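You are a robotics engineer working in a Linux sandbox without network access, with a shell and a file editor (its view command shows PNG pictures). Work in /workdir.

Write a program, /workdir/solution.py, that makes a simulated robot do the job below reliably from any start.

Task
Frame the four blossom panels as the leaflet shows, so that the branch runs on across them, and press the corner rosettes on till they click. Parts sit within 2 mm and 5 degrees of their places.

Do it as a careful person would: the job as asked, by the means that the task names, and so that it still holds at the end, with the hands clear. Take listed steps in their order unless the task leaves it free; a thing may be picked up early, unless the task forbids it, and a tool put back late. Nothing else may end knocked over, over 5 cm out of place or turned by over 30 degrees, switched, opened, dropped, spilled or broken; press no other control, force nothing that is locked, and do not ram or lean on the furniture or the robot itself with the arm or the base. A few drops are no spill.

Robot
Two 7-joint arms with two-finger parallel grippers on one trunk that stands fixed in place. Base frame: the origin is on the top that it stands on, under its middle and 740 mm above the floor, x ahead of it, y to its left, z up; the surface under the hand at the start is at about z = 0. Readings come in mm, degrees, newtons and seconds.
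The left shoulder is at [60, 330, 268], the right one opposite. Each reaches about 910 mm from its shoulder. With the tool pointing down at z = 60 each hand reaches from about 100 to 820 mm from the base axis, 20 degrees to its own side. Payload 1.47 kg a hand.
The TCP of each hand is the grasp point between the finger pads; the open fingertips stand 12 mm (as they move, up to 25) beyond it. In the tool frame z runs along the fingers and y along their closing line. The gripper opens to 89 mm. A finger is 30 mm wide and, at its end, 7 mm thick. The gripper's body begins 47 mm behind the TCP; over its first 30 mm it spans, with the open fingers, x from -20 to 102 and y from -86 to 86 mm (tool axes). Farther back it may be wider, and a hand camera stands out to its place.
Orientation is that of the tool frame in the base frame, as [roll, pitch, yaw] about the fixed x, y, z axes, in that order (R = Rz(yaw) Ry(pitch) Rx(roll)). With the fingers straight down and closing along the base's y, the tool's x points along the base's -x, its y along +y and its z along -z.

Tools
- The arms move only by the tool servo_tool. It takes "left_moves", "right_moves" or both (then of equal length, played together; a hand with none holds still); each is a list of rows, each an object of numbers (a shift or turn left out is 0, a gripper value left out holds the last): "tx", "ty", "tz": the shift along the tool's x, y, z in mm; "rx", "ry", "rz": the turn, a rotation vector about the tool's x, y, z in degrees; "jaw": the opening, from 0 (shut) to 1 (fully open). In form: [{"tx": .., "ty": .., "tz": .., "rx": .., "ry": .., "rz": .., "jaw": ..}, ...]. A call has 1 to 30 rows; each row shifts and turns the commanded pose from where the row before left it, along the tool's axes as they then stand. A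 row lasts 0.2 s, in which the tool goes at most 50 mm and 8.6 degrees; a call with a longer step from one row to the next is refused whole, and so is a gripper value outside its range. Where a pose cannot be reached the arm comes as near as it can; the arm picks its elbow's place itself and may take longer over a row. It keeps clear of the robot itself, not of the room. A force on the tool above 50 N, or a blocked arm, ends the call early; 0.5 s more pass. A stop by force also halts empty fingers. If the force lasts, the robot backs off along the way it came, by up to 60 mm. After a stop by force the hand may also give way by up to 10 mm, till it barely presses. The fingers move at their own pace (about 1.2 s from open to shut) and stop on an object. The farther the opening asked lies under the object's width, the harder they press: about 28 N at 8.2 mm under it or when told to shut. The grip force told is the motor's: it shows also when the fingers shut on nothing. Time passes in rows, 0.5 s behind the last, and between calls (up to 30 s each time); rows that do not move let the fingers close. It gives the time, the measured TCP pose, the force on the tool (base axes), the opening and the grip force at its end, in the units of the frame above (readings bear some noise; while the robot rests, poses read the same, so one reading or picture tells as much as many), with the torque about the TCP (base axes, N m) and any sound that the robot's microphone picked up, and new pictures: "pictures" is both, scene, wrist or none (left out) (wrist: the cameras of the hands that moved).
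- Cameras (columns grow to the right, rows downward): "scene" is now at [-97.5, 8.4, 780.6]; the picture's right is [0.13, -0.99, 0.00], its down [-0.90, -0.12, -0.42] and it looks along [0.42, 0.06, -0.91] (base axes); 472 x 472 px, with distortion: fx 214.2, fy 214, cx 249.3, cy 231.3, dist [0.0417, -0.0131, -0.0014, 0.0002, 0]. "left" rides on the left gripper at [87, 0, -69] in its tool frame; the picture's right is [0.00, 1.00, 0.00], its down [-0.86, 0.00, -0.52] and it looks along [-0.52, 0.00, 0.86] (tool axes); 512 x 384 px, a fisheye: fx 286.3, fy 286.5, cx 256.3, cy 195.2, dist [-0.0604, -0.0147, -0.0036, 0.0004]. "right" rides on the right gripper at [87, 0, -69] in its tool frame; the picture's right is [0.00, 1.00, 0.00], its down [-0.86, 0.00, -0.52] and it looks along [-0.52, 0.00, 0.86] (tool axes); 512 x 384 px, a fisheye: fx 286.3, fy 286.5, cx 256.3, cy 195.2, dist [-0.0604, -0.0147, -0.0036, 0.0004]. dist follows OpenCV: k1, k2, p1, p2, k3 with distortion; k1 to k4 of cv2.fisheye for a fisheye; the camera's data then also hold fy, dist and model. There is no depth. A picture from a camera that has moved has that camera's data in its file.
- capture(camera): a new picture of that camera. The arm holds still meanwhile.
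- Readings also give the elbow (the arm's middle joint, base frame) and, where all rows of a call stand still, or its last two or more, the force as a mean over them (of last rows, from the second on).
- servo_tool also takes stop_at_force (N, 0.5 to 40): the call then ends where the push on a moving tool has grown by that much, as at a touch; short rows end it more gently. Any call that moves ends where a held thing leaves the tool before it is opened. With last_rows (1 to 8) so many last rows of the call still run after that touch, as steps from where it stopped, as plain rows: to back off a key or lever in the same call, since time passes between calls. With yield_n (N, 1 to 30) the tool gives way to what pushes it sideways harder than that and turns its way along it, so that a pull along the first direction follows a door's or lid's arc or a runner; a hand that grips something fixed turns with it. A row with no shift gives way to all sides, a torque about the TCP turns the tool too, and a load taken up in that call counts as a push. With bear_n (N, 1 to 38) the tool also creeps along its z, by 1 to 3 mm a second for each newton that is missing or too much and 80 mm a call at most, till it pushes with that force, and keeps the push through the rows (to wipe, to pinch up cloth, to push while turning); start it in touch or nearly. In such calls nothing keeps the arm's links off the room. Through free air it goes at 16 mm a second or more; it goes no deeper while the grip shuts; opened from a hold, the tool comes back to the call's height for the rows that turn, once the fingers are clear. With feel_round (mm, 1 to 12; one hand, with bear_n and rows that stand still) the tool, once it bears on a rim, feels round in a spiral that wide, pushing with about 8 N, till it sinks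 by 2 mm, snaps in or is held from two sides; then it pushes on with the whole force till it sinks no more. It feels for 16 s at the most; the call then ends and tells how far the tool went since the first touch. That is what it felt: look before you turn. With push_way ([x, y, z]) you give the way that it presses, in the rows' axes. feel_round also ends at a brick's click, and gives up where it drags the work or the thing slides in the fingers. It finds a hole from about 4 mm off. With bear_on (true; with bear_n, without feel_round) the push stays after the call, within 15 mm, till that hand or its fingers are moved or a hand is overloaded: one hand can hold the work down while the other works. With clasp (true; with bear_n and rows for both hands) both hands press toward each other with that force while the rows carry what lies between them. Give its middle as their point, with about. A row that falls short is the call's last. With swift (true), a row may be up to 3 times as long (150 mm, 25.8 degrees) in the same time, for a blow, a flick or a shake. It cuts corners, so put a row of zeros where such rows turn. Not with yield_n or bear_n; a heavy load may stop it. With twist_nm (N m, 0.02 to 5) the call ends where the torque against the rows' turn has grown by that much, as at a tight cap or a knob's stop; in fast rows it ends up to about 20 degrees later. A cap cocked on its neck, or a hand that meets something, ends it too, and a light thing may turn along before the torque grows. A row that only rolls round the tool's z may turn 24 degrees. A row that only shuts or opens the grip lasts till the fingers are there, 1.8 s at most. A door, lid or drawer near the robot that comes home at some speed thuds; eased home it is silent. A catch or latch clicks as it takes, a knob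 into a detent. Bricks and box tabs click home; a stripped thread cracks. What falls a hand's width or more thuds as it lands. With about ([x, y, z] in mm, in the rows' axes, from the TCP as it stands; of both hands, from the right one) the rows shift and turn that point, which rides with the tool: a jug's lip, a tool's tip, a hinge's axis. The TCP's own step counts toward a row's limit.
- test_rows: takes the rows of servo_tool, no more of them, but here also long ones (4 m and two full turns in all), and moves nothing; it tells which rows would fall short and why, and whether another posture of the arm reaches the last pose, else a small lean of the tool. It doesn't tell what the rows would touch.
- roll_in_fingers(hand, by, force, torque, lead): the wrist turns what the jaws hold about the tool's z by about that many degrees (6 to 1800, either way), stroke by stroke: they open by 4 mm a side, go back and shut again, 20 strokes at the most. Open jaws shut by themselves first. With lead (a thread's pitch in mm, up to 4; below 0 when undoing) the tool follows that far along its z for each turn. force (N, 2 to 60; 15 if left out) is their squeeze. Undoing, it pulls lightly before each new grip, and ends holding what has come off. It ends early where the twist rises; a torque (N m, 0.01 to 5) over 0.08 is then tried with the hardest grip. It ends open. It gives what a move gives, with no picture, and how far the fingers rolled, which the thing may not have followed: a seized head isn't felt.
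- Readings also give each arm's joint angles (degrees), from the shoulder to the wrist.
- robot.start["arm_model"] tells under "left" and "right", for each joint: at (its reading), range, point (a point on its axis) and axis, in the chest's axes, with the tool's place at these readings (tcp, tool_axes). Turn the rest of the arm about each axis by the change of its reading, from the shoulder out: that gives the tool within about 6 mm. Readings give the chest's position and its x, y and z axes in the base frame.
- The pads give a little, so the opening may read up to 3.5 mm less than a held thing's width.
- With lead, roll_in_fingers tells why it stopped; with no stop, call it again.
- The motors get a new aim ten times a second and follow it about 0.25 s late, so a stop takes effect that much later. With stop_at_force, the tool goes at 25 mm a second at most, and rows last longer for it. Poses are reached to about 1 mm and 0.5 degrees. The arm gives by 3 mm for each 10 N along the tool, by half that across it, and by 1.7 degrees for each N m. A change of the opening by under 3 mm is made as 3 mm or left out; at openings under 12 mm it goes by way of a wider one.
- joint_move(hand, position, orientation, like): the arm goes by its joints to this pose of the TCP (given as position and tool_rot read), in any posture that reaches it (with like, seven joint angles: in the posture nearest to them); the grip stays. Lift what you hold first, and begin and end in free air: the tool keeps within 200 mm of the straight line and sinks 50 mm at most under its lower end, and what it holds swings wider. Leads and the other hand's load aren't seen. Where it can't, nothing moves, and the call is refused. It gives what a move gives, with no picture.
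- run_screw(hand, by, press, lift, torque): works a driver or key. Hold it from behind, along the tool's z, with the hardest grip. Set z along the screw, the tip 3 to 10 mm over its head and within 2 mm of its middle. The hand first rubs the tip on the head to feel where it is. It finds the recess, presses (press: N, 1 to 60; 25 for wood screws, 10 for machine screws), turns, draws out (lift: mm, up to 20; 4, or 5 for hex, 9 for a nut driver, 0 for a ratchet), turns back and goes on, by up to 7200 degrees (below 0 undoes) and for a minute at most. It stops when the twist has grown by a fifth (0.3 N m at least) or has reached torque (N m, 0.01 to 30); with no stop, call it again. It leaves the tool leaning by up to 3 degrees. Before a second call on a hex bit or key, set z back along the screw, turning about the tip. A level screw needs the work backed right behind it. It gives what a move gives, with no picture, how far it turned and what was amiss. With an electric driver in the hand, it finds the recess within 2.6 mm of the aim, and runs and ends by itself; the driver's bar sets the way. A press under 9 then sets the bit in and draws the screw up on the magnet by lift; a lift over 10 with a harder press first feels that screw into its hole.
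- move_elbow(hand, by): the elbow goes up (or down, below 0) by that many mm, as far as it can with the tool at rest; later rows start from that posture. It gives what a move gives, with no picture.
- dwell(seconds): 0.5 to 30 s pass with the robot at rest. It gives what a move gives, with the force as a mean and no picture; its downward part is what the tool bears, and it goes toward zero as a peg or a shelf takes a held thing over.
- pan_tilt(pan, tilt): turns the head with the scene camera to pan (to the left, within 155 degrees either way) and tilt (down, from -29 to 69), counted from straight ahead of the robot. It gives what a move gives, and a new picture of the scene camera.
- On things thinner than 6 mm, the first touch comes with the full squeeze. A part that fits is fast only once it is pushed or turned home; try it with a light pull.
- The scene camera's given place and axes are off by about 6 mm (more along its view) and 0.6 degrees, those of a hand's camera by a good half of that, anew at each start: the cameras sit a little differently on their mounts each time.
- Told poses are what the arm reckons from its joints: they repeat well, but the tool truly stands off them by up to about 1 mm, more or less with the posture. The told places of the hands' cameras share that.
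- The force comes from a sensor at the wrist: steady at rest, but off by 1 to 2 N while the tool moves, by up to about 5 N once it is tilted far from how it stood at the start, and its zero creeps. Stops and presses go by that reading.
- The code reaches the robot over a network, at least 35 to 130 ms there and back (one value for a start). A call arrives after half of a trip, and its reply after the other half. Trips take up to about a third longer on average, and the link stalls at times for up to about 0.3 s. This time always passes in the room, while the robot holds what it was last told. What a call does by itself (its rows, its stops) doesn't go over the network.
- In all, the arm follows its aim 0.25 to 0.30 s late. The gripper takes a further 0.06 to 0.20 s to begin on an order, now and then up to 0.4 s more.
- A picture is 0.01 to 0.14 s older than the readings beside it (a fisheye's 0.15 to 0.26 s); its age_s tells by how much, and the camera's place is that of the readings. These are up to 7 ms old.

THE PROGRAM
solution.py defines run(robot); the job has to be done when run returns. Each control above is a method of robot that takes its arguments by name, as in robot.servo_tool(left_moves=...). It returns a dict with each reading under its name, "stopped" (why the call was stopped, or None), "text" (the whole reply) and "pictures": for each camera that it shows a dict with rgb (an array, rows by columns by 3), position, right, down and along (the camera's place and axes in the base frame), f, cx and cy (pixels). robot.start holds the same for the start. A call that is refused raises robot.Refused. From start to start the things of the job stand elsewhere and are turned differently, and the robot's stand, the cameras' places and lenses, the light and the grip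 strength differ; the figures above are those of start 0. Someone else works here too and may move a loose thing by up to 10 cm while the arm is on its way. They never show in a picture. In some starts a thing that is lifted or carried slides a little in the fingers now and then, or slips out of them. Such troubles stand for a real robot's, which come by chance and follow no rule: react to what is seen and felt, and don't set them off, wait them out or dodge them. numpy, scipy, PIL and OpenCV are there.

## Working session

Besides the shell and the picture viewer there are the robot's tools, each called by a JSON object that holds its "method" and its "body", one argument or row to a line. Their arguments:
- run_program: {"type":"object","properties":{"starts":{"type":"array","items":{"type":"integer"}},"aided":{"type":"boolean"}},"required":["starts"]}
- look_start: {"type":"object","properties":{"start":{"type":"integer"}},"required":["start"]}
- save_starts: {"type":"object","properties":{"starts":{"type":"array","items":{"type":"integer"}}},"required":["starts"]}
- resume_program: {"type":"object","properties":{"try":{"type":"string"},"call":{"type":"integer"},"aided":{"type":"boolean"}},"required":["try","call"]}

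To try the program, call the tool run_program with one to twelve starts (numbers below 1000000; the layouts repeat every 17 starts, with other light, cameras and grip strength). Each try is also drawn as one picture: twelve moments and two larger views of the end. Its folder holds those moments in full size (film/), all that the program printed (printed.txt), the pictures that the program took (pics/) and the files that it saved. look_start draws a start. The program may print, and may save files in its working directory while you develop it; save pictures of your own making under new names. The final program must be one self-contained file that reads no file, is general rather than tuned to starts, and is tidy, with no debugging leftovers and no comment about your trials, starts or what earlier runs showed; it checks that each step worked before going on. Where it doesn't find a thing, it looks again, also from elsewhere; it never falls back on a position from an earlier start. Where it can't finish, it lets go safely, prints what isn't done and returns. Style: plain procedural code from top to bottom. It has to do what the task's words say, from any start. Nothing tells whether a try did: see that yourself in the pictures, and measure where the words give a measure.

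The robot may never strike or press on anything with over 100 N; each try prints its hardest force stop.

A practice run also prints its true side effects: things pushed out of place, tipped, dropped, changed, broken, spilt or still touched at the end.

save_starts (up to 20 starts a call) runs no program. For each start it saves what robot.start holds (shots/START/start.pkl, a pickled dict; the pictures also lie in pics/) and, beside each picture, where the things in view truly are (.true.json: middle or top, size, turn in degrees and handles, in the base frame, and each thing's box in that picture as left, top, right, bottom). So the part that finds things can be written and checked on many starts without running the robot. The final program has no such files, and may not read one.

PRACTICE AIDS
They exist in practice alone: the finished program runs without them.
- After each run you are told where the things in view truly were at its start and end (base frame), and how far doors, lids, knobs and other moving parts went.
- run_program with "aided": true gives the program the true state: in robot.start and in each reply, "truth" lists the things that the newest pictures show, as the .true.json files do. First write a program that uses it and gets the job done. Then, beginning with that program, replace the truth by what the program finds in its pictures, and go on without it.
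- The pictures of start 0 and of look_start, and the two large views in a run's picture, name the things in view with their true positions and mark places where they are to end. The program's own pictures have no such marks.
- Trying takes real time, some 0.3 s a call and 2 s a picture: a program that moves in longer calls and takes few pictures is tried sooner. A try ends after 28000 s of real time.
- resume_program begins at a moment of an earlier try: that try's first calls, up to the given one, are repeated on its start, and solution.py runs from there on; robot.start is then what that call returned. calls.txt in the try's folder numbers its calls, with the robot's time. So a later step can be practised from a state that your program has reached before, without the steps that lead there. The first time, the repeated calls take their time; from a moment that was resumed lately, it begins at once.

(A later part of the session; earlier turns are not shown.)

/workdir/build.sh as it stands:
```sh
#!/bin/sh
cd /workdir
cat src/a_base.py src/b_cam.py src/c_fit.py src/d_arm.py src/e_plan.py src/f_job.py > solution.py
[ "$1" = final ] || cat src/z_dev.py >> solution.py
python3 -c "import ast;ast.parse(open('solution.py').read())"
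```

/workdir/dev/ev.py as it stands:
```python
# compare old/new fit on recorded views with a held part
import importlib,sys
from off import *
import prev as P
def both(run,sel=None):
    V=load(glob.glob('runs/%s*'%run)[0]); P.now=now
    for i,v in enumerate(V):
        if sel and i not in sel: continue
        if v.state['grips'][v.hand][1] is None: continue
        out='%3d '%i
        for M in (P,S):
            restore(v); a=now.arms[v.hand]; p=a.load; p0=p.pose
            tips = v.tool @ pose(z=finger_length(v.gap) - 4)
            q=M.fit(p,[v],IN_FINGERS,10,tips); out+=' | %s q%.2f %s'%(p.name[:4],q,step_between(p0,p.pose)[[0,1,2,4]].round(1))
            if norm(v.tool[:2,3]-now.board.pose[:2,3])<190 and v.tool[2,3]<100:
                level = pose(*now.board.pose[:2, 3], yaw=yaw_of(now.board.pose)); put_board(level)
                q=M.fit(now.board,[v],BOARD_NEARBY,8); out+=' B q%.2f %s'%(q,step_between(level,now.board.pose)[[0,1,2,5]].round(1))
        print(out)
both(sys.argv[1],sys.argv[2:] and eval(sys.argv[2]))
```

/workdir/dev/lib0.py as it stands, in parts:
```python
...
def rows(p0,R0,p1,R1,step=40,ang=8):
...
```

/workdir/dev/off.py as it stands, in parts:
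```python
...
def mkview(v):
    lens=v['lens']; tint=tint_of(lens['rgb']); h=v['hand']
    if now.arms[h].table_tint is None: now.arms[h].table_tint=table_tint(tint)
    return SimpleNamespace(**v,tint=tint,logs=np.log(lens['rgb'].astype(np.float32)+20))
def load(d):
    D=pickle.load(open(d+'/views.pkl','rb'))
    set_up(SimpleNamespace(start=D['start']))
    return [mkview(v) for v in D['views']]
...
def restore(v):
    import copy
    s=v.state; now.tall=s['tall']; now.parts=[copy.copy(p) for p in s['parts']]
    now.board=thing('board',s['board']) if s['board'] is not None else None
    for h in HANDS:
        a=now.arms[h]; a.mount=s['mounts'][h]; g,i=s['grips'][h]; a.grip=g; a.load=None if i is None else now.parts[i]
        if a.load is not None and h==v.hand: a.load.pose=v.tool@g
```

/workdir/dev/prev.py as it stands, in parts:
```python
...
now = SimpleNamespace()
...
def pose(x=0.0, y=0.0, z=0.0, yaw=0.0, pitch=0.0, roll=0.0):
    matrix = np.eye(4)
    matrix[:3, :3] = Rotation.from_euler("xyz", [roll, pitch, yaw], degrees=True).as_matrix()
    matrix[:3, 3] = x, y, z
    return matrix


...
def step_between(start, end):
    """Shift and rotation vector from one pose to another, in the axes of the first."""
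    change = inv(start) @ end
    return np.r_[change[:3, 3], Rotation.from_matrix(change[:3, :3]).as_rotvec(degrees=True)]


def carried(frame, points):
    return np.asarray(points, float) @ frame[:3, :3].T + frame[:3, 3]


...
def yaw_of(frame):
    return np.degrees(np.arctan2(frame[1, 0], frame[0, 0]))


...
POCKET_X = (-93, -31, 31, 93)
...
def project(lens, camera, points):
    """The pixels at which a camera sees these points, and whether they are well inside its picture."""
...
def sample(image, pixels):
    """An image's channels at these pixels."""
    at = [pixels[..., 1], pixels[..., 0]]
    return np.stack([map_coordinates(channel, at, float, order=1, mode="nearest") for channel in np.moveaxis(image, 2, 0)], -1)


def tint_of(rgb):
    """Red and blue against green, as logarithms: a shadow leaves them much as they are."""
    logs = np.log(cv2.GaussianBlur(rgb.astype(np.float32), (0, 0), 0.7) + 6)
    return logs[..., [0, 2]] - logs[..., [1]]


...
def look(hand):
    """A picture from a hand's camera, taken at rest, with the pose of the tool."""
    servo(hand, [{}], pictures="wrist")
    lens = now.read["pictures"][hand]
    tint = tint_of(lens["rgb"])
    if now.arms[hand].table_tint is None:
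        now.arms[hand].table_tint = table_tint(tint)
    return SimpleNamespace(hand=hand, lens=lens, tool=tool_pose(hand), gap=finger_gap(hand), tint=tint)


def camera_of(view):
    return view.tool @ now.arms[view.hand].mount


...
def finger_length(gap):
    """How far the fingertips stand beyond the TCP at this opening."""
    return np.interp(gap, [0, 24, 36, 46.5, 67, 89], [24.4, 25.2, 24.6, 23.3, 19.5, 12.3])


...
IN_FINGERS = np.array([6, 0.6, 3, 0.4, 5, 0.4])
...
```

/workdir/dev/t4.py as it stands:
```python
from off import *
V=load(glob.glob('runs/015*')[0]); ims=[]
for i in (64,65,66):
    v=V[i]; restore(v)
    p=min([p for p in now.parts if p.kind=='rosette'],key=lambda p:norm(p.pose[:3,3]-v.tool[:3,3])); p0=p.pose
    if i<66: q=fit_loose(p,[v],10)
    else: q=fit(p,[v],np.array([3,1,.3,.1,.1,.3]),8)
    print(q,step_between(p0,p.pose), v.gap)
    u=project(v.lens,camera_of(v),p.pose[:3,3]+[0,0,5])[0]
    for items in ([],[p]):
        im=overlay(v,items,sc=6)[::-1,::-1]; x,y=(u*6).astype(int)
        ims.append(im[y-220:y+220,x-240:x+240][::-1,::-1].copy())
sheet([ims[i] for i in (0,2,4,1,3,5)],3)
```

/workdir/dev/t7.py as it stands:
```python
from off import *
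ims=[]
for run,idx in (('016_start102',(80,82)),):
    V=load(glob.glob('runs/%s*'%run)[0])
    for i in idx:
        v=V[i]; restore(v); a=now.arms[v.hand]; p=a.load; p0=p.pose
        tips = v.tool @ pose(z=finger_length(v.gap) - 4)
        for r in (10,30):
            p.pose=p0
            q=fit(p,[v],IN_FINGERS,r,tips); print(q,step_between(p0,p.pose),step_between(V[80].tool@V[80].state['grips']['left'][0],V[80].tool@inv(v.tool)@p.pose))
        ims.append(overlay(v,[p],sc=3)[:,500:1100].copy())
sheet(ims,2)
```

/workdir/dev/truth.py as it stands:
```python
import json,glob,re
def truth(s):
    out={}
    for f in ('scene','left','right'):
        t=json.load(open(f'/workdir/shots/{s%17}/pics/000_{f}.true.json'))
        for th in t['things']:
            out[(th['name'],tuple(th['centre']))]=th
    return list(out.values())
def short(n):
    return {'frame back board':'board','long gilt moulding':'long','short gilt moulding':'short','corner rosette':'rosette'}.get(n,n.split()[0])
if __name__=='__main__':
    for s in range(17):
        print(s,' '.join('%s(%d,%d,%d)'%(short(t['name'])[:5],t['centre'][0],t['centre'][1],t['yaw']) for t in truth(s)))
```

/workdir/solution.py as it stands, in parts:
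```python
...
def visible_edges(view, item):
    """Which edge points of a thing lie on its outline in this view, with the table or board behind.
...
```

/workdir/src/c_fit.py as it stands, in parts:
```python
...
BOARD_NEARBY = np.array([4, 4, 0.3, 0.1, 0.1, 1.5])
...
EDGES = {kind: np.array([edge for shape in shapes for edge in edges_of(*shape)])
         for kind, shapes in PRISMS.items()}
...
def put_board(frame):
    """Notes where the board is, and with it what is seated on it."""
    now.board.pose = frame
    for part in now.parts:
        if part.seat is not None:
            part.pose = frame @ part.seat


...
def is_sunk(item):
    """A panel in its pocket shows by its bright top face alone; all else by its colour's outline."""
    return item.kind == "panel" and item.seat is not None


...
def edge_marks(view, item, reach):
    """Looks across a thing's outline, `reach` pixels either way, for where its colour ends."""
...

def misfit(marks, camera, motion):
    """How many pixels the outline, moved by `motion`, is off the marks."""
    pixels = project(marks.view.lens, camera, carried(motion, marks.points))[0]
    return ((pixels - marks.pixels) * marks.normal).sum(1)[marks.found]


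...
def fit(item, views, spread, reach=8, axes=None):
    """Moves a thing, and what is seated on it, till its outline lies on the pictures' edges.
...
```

View /workdir/dev/a.png

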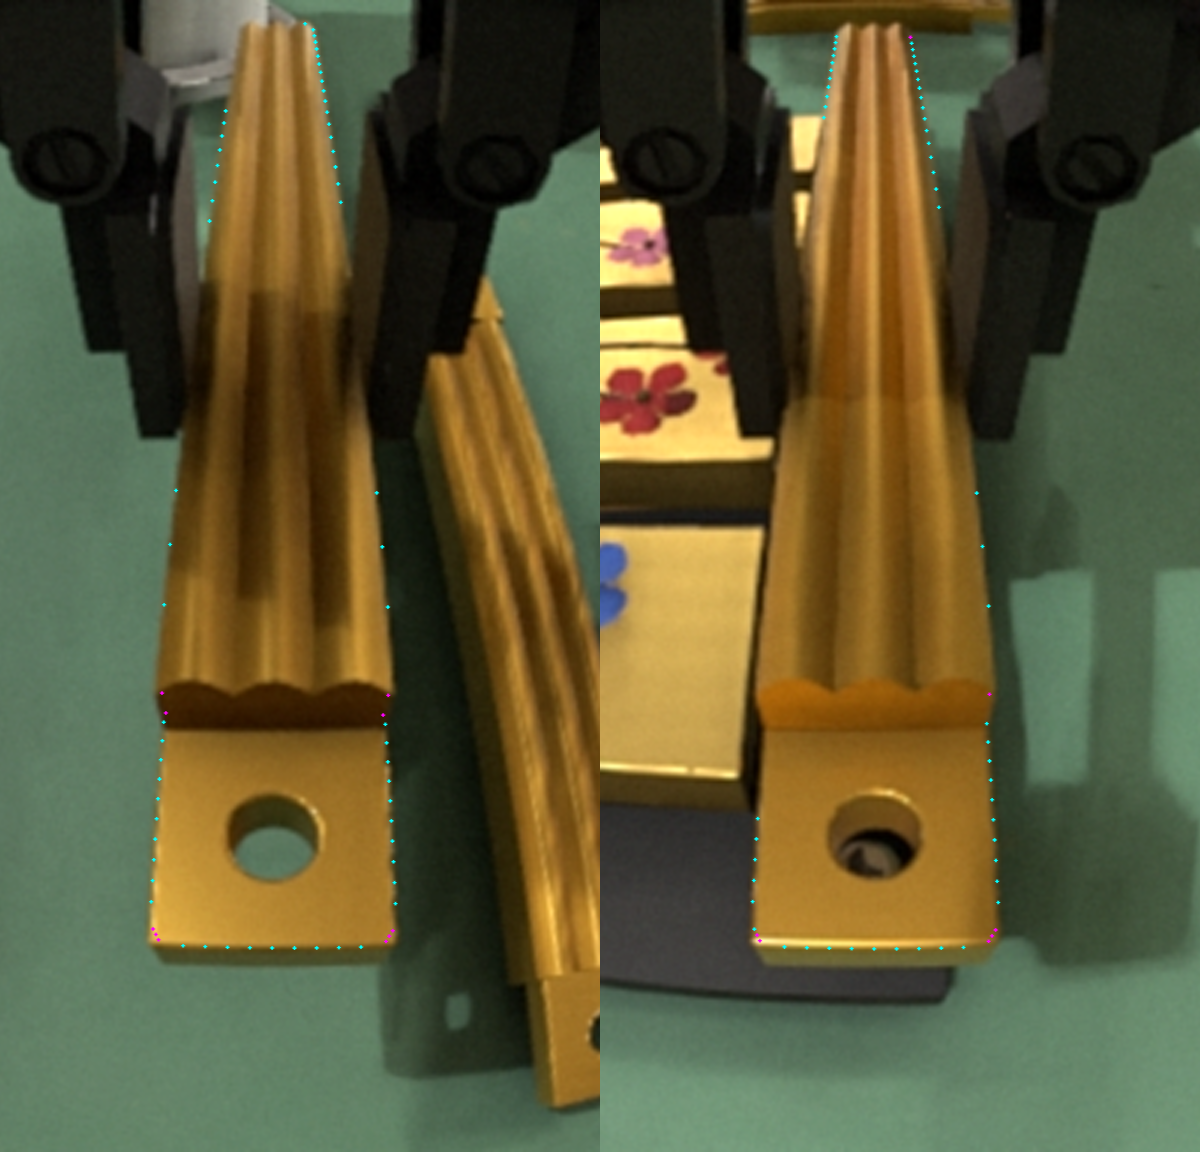

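```bash
cd /workdir && cat >> dev/t7.py <<'E'
v=V[80]; restore(v); p=now.arms['left'].load; p0=p.pose
tips = v.tool @ pose(z=finger_length(v.gap) - 4)
for it in range(2):
    m=edge_marks(v,p,10); k=~m.lengthwise
    print(np.c_[carried(inv(p.pose),m.points),m.pixels,m.shift,m.found][k].round(1))
    fit(p,[v],IN_FINGERS,10,tips)
E
python3 dev/t7.py
```

```text
0.8 [ 0.78  0.91 -8.06  0.03 -6.72 -0.4 ] [ 0.78  0.91 -8.06  0.03 -6.72 -0.4 ]
0.8 [ 0.79  0.91 -8.06  0.03 -6.72 -0.4 ] [ 0.79  0.91 -8.06  0.03 -6.72 -0.4 ]
0.625 [ 0.11 -0.25 -2.56 -0.01 -1.13  0.13] [ 1.17  0.53 -9.46  0.01 -7.5  -0.17]
0.625 [ 0.11 -0.26 -2.57 -0.01 -1.13  0.13] [ 1.17  0.53 -9.46  0.01 -7.5  -0.17]
[[121.5 -12.    8.9 291.  135.5   3.    1. ]
 [121.5 -12.   13.3 290.  140.6   0.6   1. ]
 [121.5  12.    8.8 215.8 134.8   3.9   1. ]
 [121.5  12.   13.3 215.2 139.6   2.7   1. ]
 [146.   -9.6   0.  281.2  67.5  -2.6   1. ]
 [146.   -7.2   0.  274.4  67.6  -2.8   1. ]
 [146.   -4.8   0.  267.7  67.7  -3.    1. ]
 [146.   -2.4   0.  260.9  67.8  -3.3   1. ]
 [146.    0.    0.  254.1  67.5  -3.    1. ]
 [146.    2.4   0.  247.3  67.8  -3.3   1. ]
 [146.    4.8   0.  240.6  67.6  -3.    1. ]
 [146.    7.2   0.  233.8  67.7  -3.    1. ]
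 [146.    9.6   0.  227.1  67.8  -2.9   1. ]
 [146.  -12.    2.5 287.5  67.3  -1.9   1. ]
 [146.  -12.    5.  290.2  65.7   1.1   1. ]
 [146.  -12.    7.5 291.5  65.9   1.8   1. ]
 [146.   12.    2.5 220.7  67.6  -2.2   1. ]
 [146.   12.    5.  219.3  67.6  -1.4   1. ]
 [146.   12.    7.5 217.4  67.1   0.1   1. ]]
[[ 121.5  -12.     8.9  291.4  145.5    1.9    1. ]
 [ 121.5  -12.    13.3  292.8  152.1    2.     1. ]
 [ 121.5   12.     8.8  215.2  144.7    2.     1. ]
 [ 121.5   12.    13.3  213.8  151.3    1.7    1. ]
 [-121.5    9.6   17.7  243.1  375.6    0.     1. ]
 [ 146.    -9.6   -0.   283.8   67.8    0.4    1. ]
 [ 146.    -7.2    0.   276.4   67.5    0.4    1. ]
 [ 146.    -4.8    0.   269.    67.5    0.2    1. ]
 [ 146.    -2.4    0.   261.6   67.8   -0.2    1. ]
 [ 146.     0.    -0.   254.1   67.5   -0.1    1. ]
 [ 146.     2.4   -0.   246.7   67.8   -0.3    1. ]
 [ 146.     4.8    0.   239.3   67.7   -0.1    1. ]
 [ 146.     7.2    0.   231.9   67.7   -0.1    1. ]
 [ 146.     9.6    0.   224.5   68.    -0.2    1. ]
 [ 146.   -12.     2.5  294.3   69.1    2.6    1. ]
 [ 146.   -12.     5.   295.    71.     2.3    1. ]
 [ 146.   -12.     7.5  295.2   73.2    1.5    1. ]
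 [ 146.    12.     2.5  214.    68.3    2.6    1. ]
 [ 146.    12.     5.   213.    70.1    2.5    1. ]
 [ 146.    12.     7.5  212.2   72.2    2.     1. ]]
```

```bash
cd /workdir && cat > dev/t8.py <<'E'
from off import *
V=load(glob.glob('runs/016_start102*')[0]); v=V[80]; restore(v)
print(v.lens['rgb'][74:55:-1,254].T)
print(visible_edges(v,now.arms['left'].load)[4])
E
python3 dev/t8.py; grep -n "def edge_marks" -A22 solution.py
```

```text
[[141 142 143 146 146 138 109  71  58  58  58  56  58  69  76  74  72  72  74]
 [105 105 107 109 109 105  84  56  53  58  59  60  65  82  95  95  94  96  97]
 [ 39  37  39  41  42  42  31  15  21  29  32  33  41  61  75  76  75  76  76]]
[ True  True  True  True  True  True  True  True  True  True  True  True  True  True  True  True  True  True  True  True  True  True  True  True  True  True  True  True  True  True  True  True  True
  True  True  True  True  True  True  True  True  True  True  True  True  True  True  True  True  True  True  True  True  True  True  True  True  True  True  True  True  True  True]
305:def edge_marks(view, item, reach):
306-    """Looks across a thing's outline, `reach` pixels either way, for where its colour ends."""
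307-    chosen, points, along, outward, on_green = visible_edges(view, item)
308-    pixels, ahead, beside = (project(view.lens, camera_of(view), points + d)[0] for d in (0, along, outward))
309-    tangent = unit(ahead - pixels)
310-    normal = tangent[:, ::-1] * [1, -1]
311-    normal *= np.sign((normal * (beside - pixels)).sum(1))[:, None]
312-    steps = np.arange(-reach - 3.5, reach + 3.6, 0.25)
313-    at = pixels[:, None] + steps[:, None] * normal[:, None]
314-    profile = np.mean([sample(view.lens["rgb"], at + aside * tangent[:, None]) for aside in (-2, -1, 0, 1, 2)], axis=0)
315-    if is_sunk(item):
316-        shade = np.sqrt(profile) @ (0.1, 0.1, 0)
317-    else:
318-        weights = np.where(on_green[:, None], (2, -2, 0), (0, -1, 0) if item.kind == "board" else (1, 0, -1))
319-        shade = (np.log(profile + 12) * weights[:, None]).sum(2)
320-    fall = -4 * gaussian_filter1d(shade, 3, axis=1, order=1, mode="nearest")
321-    peak = (fall * (1 - 0.4 * (steps / steps[-1]) ** 2))[:, 12:-12].argmax(1) + 12
322-    rows = np.arange(len(peak))
323-
324-    # The edge lies where the colour is half way from that inside to that outside.
325-    window = profile[rows[:, None], peak[:, None] + np.arange(-12, 13)]
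326-    window -= window[:, -4:].mean(1, keepdims=True)
327-    contrast = window[:, :4].mean(1, keepdims=True)
```

```bash
cd /workdir && cp solution.py dev/prev.py && python3 - <<'E'
s=open('src/c_fit.py').read()
old=s[s.index('    if is_sunk(item):\n        shade'):s.index('    fall = -4')]
new='''    if is_sunk(item):
        shade = np.sqrt(profile) @ (0.1, 0.1, 0)
    else:
        shade = np.log(profile + 12) @ ((0, -1, 0) if item.kind == "board" else (1, 0, -1))
        shade[on_green] = np.tanh(norm(tint_of(profile[on_green]) - now.arms[view.hand].table_tint, axis=2) / 0.35)
'''
s=s.replace(old,new)
open('src/c_fit.py','w').write(s)
s=open('src/b_cam.py').read()
s=s.replace('''    logs = np.log(cv2.GaussianBlur(rgb.astype(np.float32), (0, 0), 0.7) + 6)
    return logs[..., [0, 2]] - logs[..., [1]]
''','''    logs = np.log(rgb + 6)
    return logs[..., [0, 2]] - logs[..., [1]]


def smoothed(lens):
    return cv2.GaussianBlur(lens["rgb"].astype(np.float32), (0, 0), 0.7)
''')
s=s.replace('tint_of(lens["rgb"])','tint_of(smoothed(lens))')
open('src/b_cam.py','w').write(s)
E
sed -i "s/tint_of(lens\['rgb'\])/tint_of(smoothed(lens))/" dev/off.py
./build.sh final; python3 dev/ev.py 016_start102 "[17,18,19,29,30,31]+list(range(68,135))"; python3 dev/ev.py 016_start105 "[29,30,31,47,48]+list(range(52,55))"; python3 dev/t4.py
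```

```text
 17  | red q0.91 [ 0.   0.2 -0.2  0.4] | red q0.94 [ 0.1  0.2 -0.   0.3]
 18  | red q0.85 [ 0.1  0.   0.1 -0.1] B q0.96 [ 0.5 -0.9 -0.3  0.3] | red q0.85 [ 0.1  0.   0.2 -0. ] B q0.96 [ 0.5 -0.9 -0.3  0.3]
 19  | red q0.91 [ 0.2  0.1  0.5 -0.3] B q0.82 [-0.1  0.4 -0.2 -0. ] | red q0.91 [ 0.2  0.   0.5 -0.3] B q0.82 [-0.1  0.4 -0.2 -0. ]
 29  | blue q0.86 [ 0.4 -0.8 -0.8  0.2] | blue q0.81 [-0.  -0.9  0.9  2.2]
 30  | blue q0.85 [ 0.5 -0.1  0.3 -0.5] B q0.97 [-0.8  1.2  0.7 -0.1] | blue q0.85 [ 0.5 -0.1  0.5 -0.5] B q0.97 [-0.8  1.2  0.7 -0.1]
 31  | blue q0.88 [ 0.2  0.2  1.  -0.4] B q0.89 [ 0.   0.5  0.3 -0.4] | blue q0.81 [ 0.2  0.2  1.  -0.2] B q0.89 [ 0.   0.5  0.3 -0.4]
 68  | whit q1.00 [-0.3 -0.9 -0.8  0.3] | whit q1.00 [-0.2 -0.9 -0.5  0.2]
 69  | whit q1.00 [ 0.1  0.   0.3 -0.1] B q0.85 [ 0.2  0.8  0.  -0.5] | whit q1.00 [ 0.1  0.   0.4 -0.1] B q0.90 [ 0.2  0.8 -0.  -0.5]
 70  | whit q1.00 [ 0.3 -0.1  0.9 -0.6] B q0.95 [0.5 0.5 0.  0.1] | whit q1.00 [ 0.3 -0.1  1.  -0.5] B q0.95 [0.4 0.5 0.  0.1]
 71  | whit q1.00 [-0.1  0.   0.1  0.2] B q0.95 [-0.   0.1 -0.  -0.1] | whit q1.00 [-0.1  0.   0.1  0.2] B q0.95 [-0.1  0.1 -0.  -0.1]
 74  | long q1.00 [-0.4  0.8 -0.3 -0.1] | long q1.00 [-0.4  0.8  1.1 -0.4]
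 75  | long q0.97 [-0.4  0.1 -0.   0.4] B q0.97 [-0.2  0.2 -0.2  0.1] | long q0.97 [-0.4  0.   0.1  0.5] B q0.97 [-0.2  0.1 -0.2  0.1]
 76  | long q1.00 [-0.1  0.1  1.1 -0.1] B q0.98 [-0.1  0.1 -0.2 -0. ] | long q1.00 [-0.1  0.   1.5 -0.1] B q0.97 [-0.1  0.1 -0.2 -0. ]
 77  | long q1.00 [ 0.   0.1  0.8 -0. ] B q1.00 [-0.2  0.  -0.1  0. ] | long q1.00 [-0.1  0.   1.4 -0.1] B q1.00 [-0.2 -0.  -0.1  0. ]
 80  | long q0.80 [ 0.8  0.9 -8.1 -6.7] | long q1.00 [ 2.9  0.9 -7.2 -6.6]
 81  | long q0.53 [ 0.2 -0.3 -1.6 -0.9] B q0.99 [ 0.5 -0.4  0.2  0.3] | long q0.33 [ 0.3 -0.3 -0.7 -0.7] B q0.99 [ 0.5 -0.7  0.2  0.3]
 82  | long q0.62 [ 0.1 -0.3 -2.6 -1.1] B q0.99 [-0.1 -0.6 -0.   0.1] | long q0.44 [ 0.2 -0.2 -1.7 -0.9] B q0.93 [-0.1 -0.8  0.   0.2]
 94  | long q1.00 [ 0.4  0.7 -0.7 -0. ] B q0.93 [-0.6  0.9  0.3 -0.3] | long q1.00 [ 0.3  0.7  0.7 -0.2] B q0.92 [-0.6  0.9  0.3 -0.3]
 95  | long q1.00 [-0.9  0.  -0.8  2.5] B q0.96 [-0.2 -0.1  0.2  0. ] | long q1.00 [-1.   0.1 -0.1  2.3] B q0.96 [-0.2 -0.1  0.2  0. ]
107  | long q1.00 [ 0.2  0.2 -0.3  0.4] B q0.86 [-0.2 -1.8  0.1  0.1] | long q1.00 [0.3 0.2 0.5 0.4] B q0.83 [-0.4 -1.8  0.1  0. ]
108  | long q1.00 [ 0.2  0.2  0.3 -0.3] B q0.99 [ 0.5 -0.8 -0.1 -0.3] | long q1.00 [ 0.2  0.1  1.2 -0.1] B q0.99 [ 0.5 -0.6 -0.1 -0.3]
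120  | long q1.00 [ 0.1  0.3 -0.3  0.3] B q0.92 [ 0.3 -0.7  0.3 -0. ] | long q1.00 [0.1 0.3 0.6 0.3] B q0.92 [ 0.3 -0.7  0.3  0. ]
121  | long q1.00 [-0.1  0.1  0.7  0.4] B q1.00 [0.9 0.  0.4 0.1] | long q1.00 [-0.   0.1  1.6  0.4] B q1.00 [ 1.  -0.4  0.4  0.1]
133  | long q1.00 [-0.1  0.8 -1.1  0.3] B q0.83 [-0.4  0.5  0.3 -0.1] | long q1.00 [-0.5  0.7  0.9 -0. ] B q0.83 [-0.4  0.6  0.3 -0.1]
134  | long q0.73 [-0.3  0.1  0.5  0.3] B q0.98 [-0.6 -0.5  0.3  0. ] | long q0.73 [-0.4  0.3  0.8  0.4] B q0.93 [-0.7 -0.7  0.4 -0. ]
 29  | whit q1.00 [-0.3  0.2  0.4  0. ] | whit q1.00 [-0.1  0.2  0.6 -0. ]
 30  | whit q1.00 [ 0.4 -0.1  0.3  0.1] B q0.86 [-0.  -0.4  0.5 -0.1] | whit q1.00 [ 0.4 -0.1  0.5  0.1] B q0.86 [-0.  -0.4  0.5 -0.1]
 31  | whit q1.00 [ 0.2 -0.   0.4 -0.2] B q0.81 [ 0.2  0.2  0.8 -0. ] | whit q1.00 [ 0.1 -0.   0.5 -0.1] B q0.81 [ 0.2  0.2  0.9 -0. ]
 47  | blue q0.80 [-0.3  0.3  1.2  1. ] B q0.89 [-0.1  0.2  0.3  0.2] | blue q0.80 [-0.3  0.3  1.3  0.9] B q0.89 [-0.1  0.2  0.3  0.2]
 48  | blue q0.85 [-0.1 -0.3 -0.5 -0.7] B q1.00 [0.  0.2 0.3 0. ] | blue q0.85 [-0.1 -0.2 -0.4 -0.8] B q1.00 [0.1 0.2 0.3 0. ]
 52  | long q1.00 [-0.1  0.2  0.4  0.2] | long q1.00 [-0.1  0.2  1.   0.1]
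 53  | long q1.00 [-0.1 -0.1  0.  -0.5] B q0.97 [ 0.8  0.5  0.2 -0.1] | long q1.00 [-0.  -0.1  0.8 -0.4] B q0.97 [ 0.7  0.5  0.2 -0. ]
 54  | long q1.00 [-0.   1.1  8.7  3.7] B q0.89 [-0.3 -0.5  0.2  0.1] | long q0.91 [0.1 1.1 9.1 3.7] B q0.89 [-0.3 -0.4  0.2  0.1]
1.0 [ -1.11  -1.18   0.53  -0.01  -0.   -13.67] 38.8
1.0 [ 0.02  0.75  0.33 -0.02  0.    1.13] 38.8
1.0 [ 0.46  0.03  0.16 -0.    0.    0.  ] 24.8
```

```bash
cd /workdir && python3 - <<'E'
s=open('src/c_fit.py').read()
old=s[s.index('    rows = np.arange(len(peak))'):s.index('def misfit(')]
new='''    rows = np.arange(len(peak))
    found, middle = fall[rows, peak] > 0.05, peak

    # The edge lies where the colour is half way from that inside to that outside.
    for _ in range(2):
        centre = np.clip(np.round(middle).astype(int), 12, len(steps) - 13)
        window = profile[rows[:, None], centre[:, None] + np.arange(-12, 13)]
        window -= window[:, -4:].mean(1, keepdims=True)
        contrast = window[:, :4].mean(1, keepdims=True)
        inside = np.clip((window * contrast).sum(2) / ((contrast ** 2).sum(2) + 1e-6), 0, 1)
        middle = np.clip(centre + 17 * (inside[:, 4:-4].mean(1) - 0.5), peak - 7, peak + 7)
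    shift = steps[0] + middle / 4
    return SimpleNamespace(
        view=view, points=points, pixels=pixels + shift[:, None] * normal, normal=normal, shift=shift,
        found=found & (abs(shift) < reach), lengthwise=abs(EDGES[item.kind][chosen, 1, 0]) > 0.7)


'''
s=s.replace(old,new)
open('src/c_fit.py','w').write(s)
E
./build.sh final; cat > dev/ev.py <<'E'
# replay in-hand fits along recorded views, carrying the grip on; prints the grip against the one at pick-up
import importlib,sys
from off import *
import prev as P
def both(run,sel=None):
    V=load(glob.glob('runs/%s*'%run)[0]); P.now=now; G={}; last=None
    for i,v in enumerate(V):
        if v.state['grips'][v.hand][1] is None: last=None; continue
        if last is None: last=v.state['grips'][v.hand][0]; G={P:last,S:last}; n=0
        n+=1
        if sel and i not in sel or n>3: continue
        out='%3d '%i
        for M in (P,S):
            restore(v); a=now.arms[v.hand]; p=a.load; p.pose=v.tool@G[M]
            tips = v.tool @ pose(z=finger_length(v.gap) - 4)
            q=M.fit(p,[v],IN_FINGERS,10,tips); G[M]=inv(v.tool)@p.pose; out+=' | %s q%.2f %s'%(p.name[:4],q,step_between(v.tool@last,p.pose)[[0,1,2,4]].round(1))
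            if n>1:
                level = pose(*now.board.pose[:2, 3], yaw=yaw_of(now.board.pose)); put_board(level)
                q=M.fit(now.board,[v],BOARD_NEARBY,8); out+=' B q%.2f %s'%(q,step_between(level,now.board.pose)[[0,1,2,5]].round(1))
        print(out)
both(sys.argv[1],sys.argv[2:] and eval(sys.argv[2]))
E
sed -i 's/tint_of(lens\["rgb"\])/tint_of(lens["rgb"])/' dev/prev.py; python3 dev/ev.py 016_start102 "[17,18,19,29,30,31]+list(range(68,135))"; python3 dev/ev.py 016_start105 "[29,30,31,46,47,48]+list(range(52,55))"; python3 dev/t4.py
```

```text
 17  | red q0.91 [ 0.   0.2 -0.2  0.4] | red q0.94 [ 0.1  0.2 -0.2  0.5]
 18  | red q0.85 [ 0.1  0.3 -0.   0.3] B q0.96 [ 0.5 -0.9 -0.3  0.3] | red q0.85 [-0.1  0.3 -0.2  0.4] B q0.95 [ 0.6 -0.9 -0.2  0.3]
 19  | red q0.91 [ 0.3  0.3  0.5 -0. ] B q0.82 [-0.1  0.4 -0.2 -0. ] | red q0.91 [0.1 0.3 0.1 0.2] B q0.82 [-0.1  0.4 -0.2  0. ]
 29  | blue q0.86 [ 0.4 -0.8 -0.8  0.2] | blue q0.76 [-0.2 -0.9  0.6  2.3]
 30  | blue q0.81 [ 0.8 -1.  -0.6  0.1] B q0.97 [-0.8  1.2  0.7 -0.1] | blue q0.85 [ 0.7 -0.9 -0.4 -0.1] B q0.97 [-0.7  1.3  0.8 -0.1]
 31  | blue q0.88 [ 1.  -0.9  0.4 -0.3] B q0.89 [ 0.   0.5  0.3 -0.4] | blue q0.81 [ 0.8 -0.9  0.  -0. ] B q0.94 [ 0.1  0.5  0.3 -0.4]
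 68  | whit q1.00 [-0.3 -0.9 -0.8  0.3] | whit q1.00 [-0.3 -0.8 -0.8  0.2]
 69  | whit q1.00 [-0.1 -0.8 -0.6  0.1] B q0.85 [ 0.2  0.8  0.  -0.5] | whit q1.00 [-0.3 -0.8 -0.9  0.3] B q0.89 [ 0.2  0.8  0.  -0.5]
 70  | whit q1.00 [ 0.1 -0.9  0.2 -0.4] B q0.95 [0.5 0.5 0.  0.1] | whit q1.00 [-0.1 -0.9 -0.2 -0.1] B q0.95 [0.4 0.5 0.  0. ]
 74  | long q1.00 [-0.4  0.8 -0.3 -0.1] | long q1.00 [-0.4  0.8 -0.1 -0.3]
 75  | long q0.97 [-0.8  0.9 -0.7  0.3] B q0.97 [-0.2  0.1 -0.2  0.1] | long q0.97 [-0.8  0.9 -0.4  0.1] B q0.96 [-0.2  0.1 -0.2  0.1]
 76  | long q1.00 [-0.7  1.   0.1  0.1] B q0.98 [-0.1  0.1 -0.2 -0. ] | long q1.00 [-0.7  1.1  0.5 -0.2] B q0.95 [-0.1  0.1 -0.2 -0.1]
 80  | long q0.80 [ 0.8  0.9 -8.1 -6.7] | long q1.00 [ 2.9  0.9 -7.7 -6.6]
 81  | long q0.47 [ 1.3  0.6 -9.6 -7.6] B q0.99 [ 0.5 -0.4  0.2  0.3] | long q0.36 [ 1.1  0.6 -9.7 -7.6] B q0.99 [ 0.6 -0.2  0.2  0.3]
 82  | long q0.62 [ 1.2  0.5 -9.6 -7.6] B q0.99 [-0.1 -0.6 -0.   0.1] | long q0.56 [ 1.1  0.6 -9.6 -7.5] B q1.00 [ 0.1 -0.6  0.1  0.1]
 94  | long q1.00 [ 0.4  0.7 -0.7 -0. ] | long q1.00 [ 0.4  0.7 -0.3 -0.1]
 95  | long q1.00 [-0.4  0.7 -2.5  2.7] B q0.96 [-0.2 -0.1  0.2  0. ] | long q1.00 [-0.5  0.8 -2.9  2.8] B q0.99 [-0.2 -0.6  0.1  0. ]
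107  | long q1.00 [ 0.2  0.2 -0.3  0.4] | long q1.00 [ 0.2  0.2 -0.5  0.4]
108  | long q1.00 [ 0.5  0.3 -1.3 -0.4] B q0.99 [ 0.5 -0.8 -0.1 -0.3] | long q1.00 [ 0.4  0.3 -1.1 -0.2] B q0.99 [ 0.5 -0.7 -0.1 -0.3]
120  | long q1.00 [ 0.1  0.3 -0.3  0.3] | long q1.00 [ 0.1  0.3 -0.4  0.2]
121  | long q1.00 [ 0.1  0.3 -0.2  0.5] B q1.00 [0.9 0.  0.4 0.1] | long q1.00 [ 0.1  0.3 -0.5  0.4] B q1.00 [1.  0.4 0.4 0.1]
133  | long q1.00 [-0.1  0.8 -1.1  0.3] | long q1.00 [-0.1  0.8 -0.5  0.1]
134  | long q0.80 [2.6 0.9 0.  0.1] B q0.98 [-0.6 -0.5  0.3  0. ] | long q0.67 [2.5 0.9 0.2 0.2] B q0.95 [-0.8  0.2  0.4  0. ]
 29  | whit q1.00 [-0.3  0.2  0.4  0. ] | whit q1.00 [-0.2  0.2  0.4 -0. ]
 30  | whit q1.00 [0.1 0.2 0.6 0. ] B q0.86 [-0.  -0.4  0.5 -0.1] | whit q1.00 [-0.   0.2  0.4  0.2] B q0.86 [-0.1 -0.4  0.5 -0.1]
 31  | whit q1.00 [ 0.3  0.1  1.2 -0.2] B q0.81 [ 0.2  0.2  0.8 -0. ] | whit q1.00 [ 0.1  0.1  0.8 -0. ] B q0.81 [ 0.1  0.2  0.9 -0. ]
 46  | blue q0.81 [ 0.  -0.1  0.   0.1] | blue q0.81 [ 0.  -0.1  0.   0.1]
 47  | blue q0.80 [-0.2  0.2  1.1  1. ] B q0.89 [-0.1  0.2  0.3  0.2] | blue q0.80 [-0.1  0.2  0.7  0.7] B q0.89 [-0.   0.2  0.4  0.2]
 48  | blue q0.85 [-0.3 -0.   0.6  0.4] B q1.00 [0.  0.2 0.3 0. ] | blue q0.85 [-0.1  0.   0.3  0.2] B q1.00 [0.1 0.2 0.4 0. ]
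 52  | long q1.00 [-0.1  0.2  0.4  0.2] | long q1.00 [-0.1  0.2  0.4  0.2]
 53  | long q1.00 [-0.4  0.2  0.2 -0. ] B q0.97 [ 0.8  0.5  0.2 -0.1] | long q1.00 [-0.4  0.1  0.1  0.1] B q0.97 [ 0.8  0.4  0.3 -0. ]
 54  | long q1.00 [-0.1  0.2  0.5 -0.1] B q0.89 [-0.3 -0.5  0.2  0.1] | long q0.91 [-0.1  0.1  0.3 -0.1] B q0.91 [-0.3 -0.5  0.2  0.1]
1.0 [ -1.1   -1.24   0.22  -0.02  -0.01 -12.19] 38.8
1.0 [-0.13  0.76  0.18 -0.02  0.    0.8 ] 38.8
1.0 [ 0.43 -0.01  0.17 -0.    0.   -0.  ] 24.8
```

```bash
cd /workdir && cat > dev/t8.py <<'E'
from off import *
for run in ('015','016_start102','016_start105'):
    V=load(glob.glob('runs/%s*'%run)[0])
    for i in (10,12,13,15):
        v=V[i]; restore(V[17]); out=[]
        for pts in ([(x,y,12) for x in range(-120,121,10) for y in (-85,85)],[(x+d,y,9) for x in POCKET_X for d in (-8,8) for y in range(-50,51,20)]):
            u,ok=project(v.lens,camera_of(v),carried(now.board.pose,pts))
            out+=[np.median(sample(v.tint,u[ok]),0)-now.arms[v.hand].table_tint,np.median(sample(v.lens['rgb'],u[ok]),0)]
        print(run,i,v.hand,now.arms[v.hand].table_tint,*out)
E
python3 dev/t8.py
```

```text
015 10 right [-0.25 -0.18] [0.32 0.12] [23.95 20.91 19.13] [ 0.51 -0.19] [76.94 57.65 37.85]
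015 12 right [-0.25 -0.18] [0.32 0.12] [33.47 30.02 28.38] [ 0.51 -0.18] [93.34 70.33 46.93]
015 13 left [-0.27 -0.18] [0.28 0.18] [44.57 44.16 44.24] [ 0.43 -0.11] [154.01 130.91  96.04]
015 15 left [-0.27 -0.18] [0.27 0.19] [62.17 61.8  63.48] [ 0.42 -0.1 ] [165.33 141.24 105.6 ]
016_start102 10 right [-0.24 -0.22] [0.3  0.16] [48.98 45.56 44.04] [ 0.49 -0.17] [98.78 75.5  49.04]
016_start102 12 right [-0.24 -0.22] [0.29 0.16] [37.42 35.18 31.88] [ 0.48 -0.17] [92.58 72.18 46.79]
016_start102 13 left [-0.25 -0.23] [0.28 0.19] [39.64 37.88 35.47] [ 0.45 -0.1 ] [127.39 103.16  72.98]
016_start102 15 left [-0.25 -0.23] [0.27 0.2 ] [50.76 49.55 47.77] [ 0.45 -0.09] [131.35 106.95  76.84]
016_start105 10 right [-0.24 -0.23] [0.31 0.16] [25.02 22.35 21.25] [ 0.46 -0.13] [83.67 66.34 44.78]
016_start105 12 right [-0.24 -0.23] [0.32 0.15] [21.91 19.92 18.06] [ 0.46 -0.13] [78.09 61.96 41.61]
016_start105 13 left [-0.24 -0.25] [0.3  0.16] [35.02 32.63 30.05] [ 0.47 -0.11] [123.56  97.3   66.36]
016_start105 15 left [-0.24 -0.25] [0.29 0.16] [43.78 41.2  37.77] [ 0.47 -0.1 ] [124.69  98.03  67.26]
```

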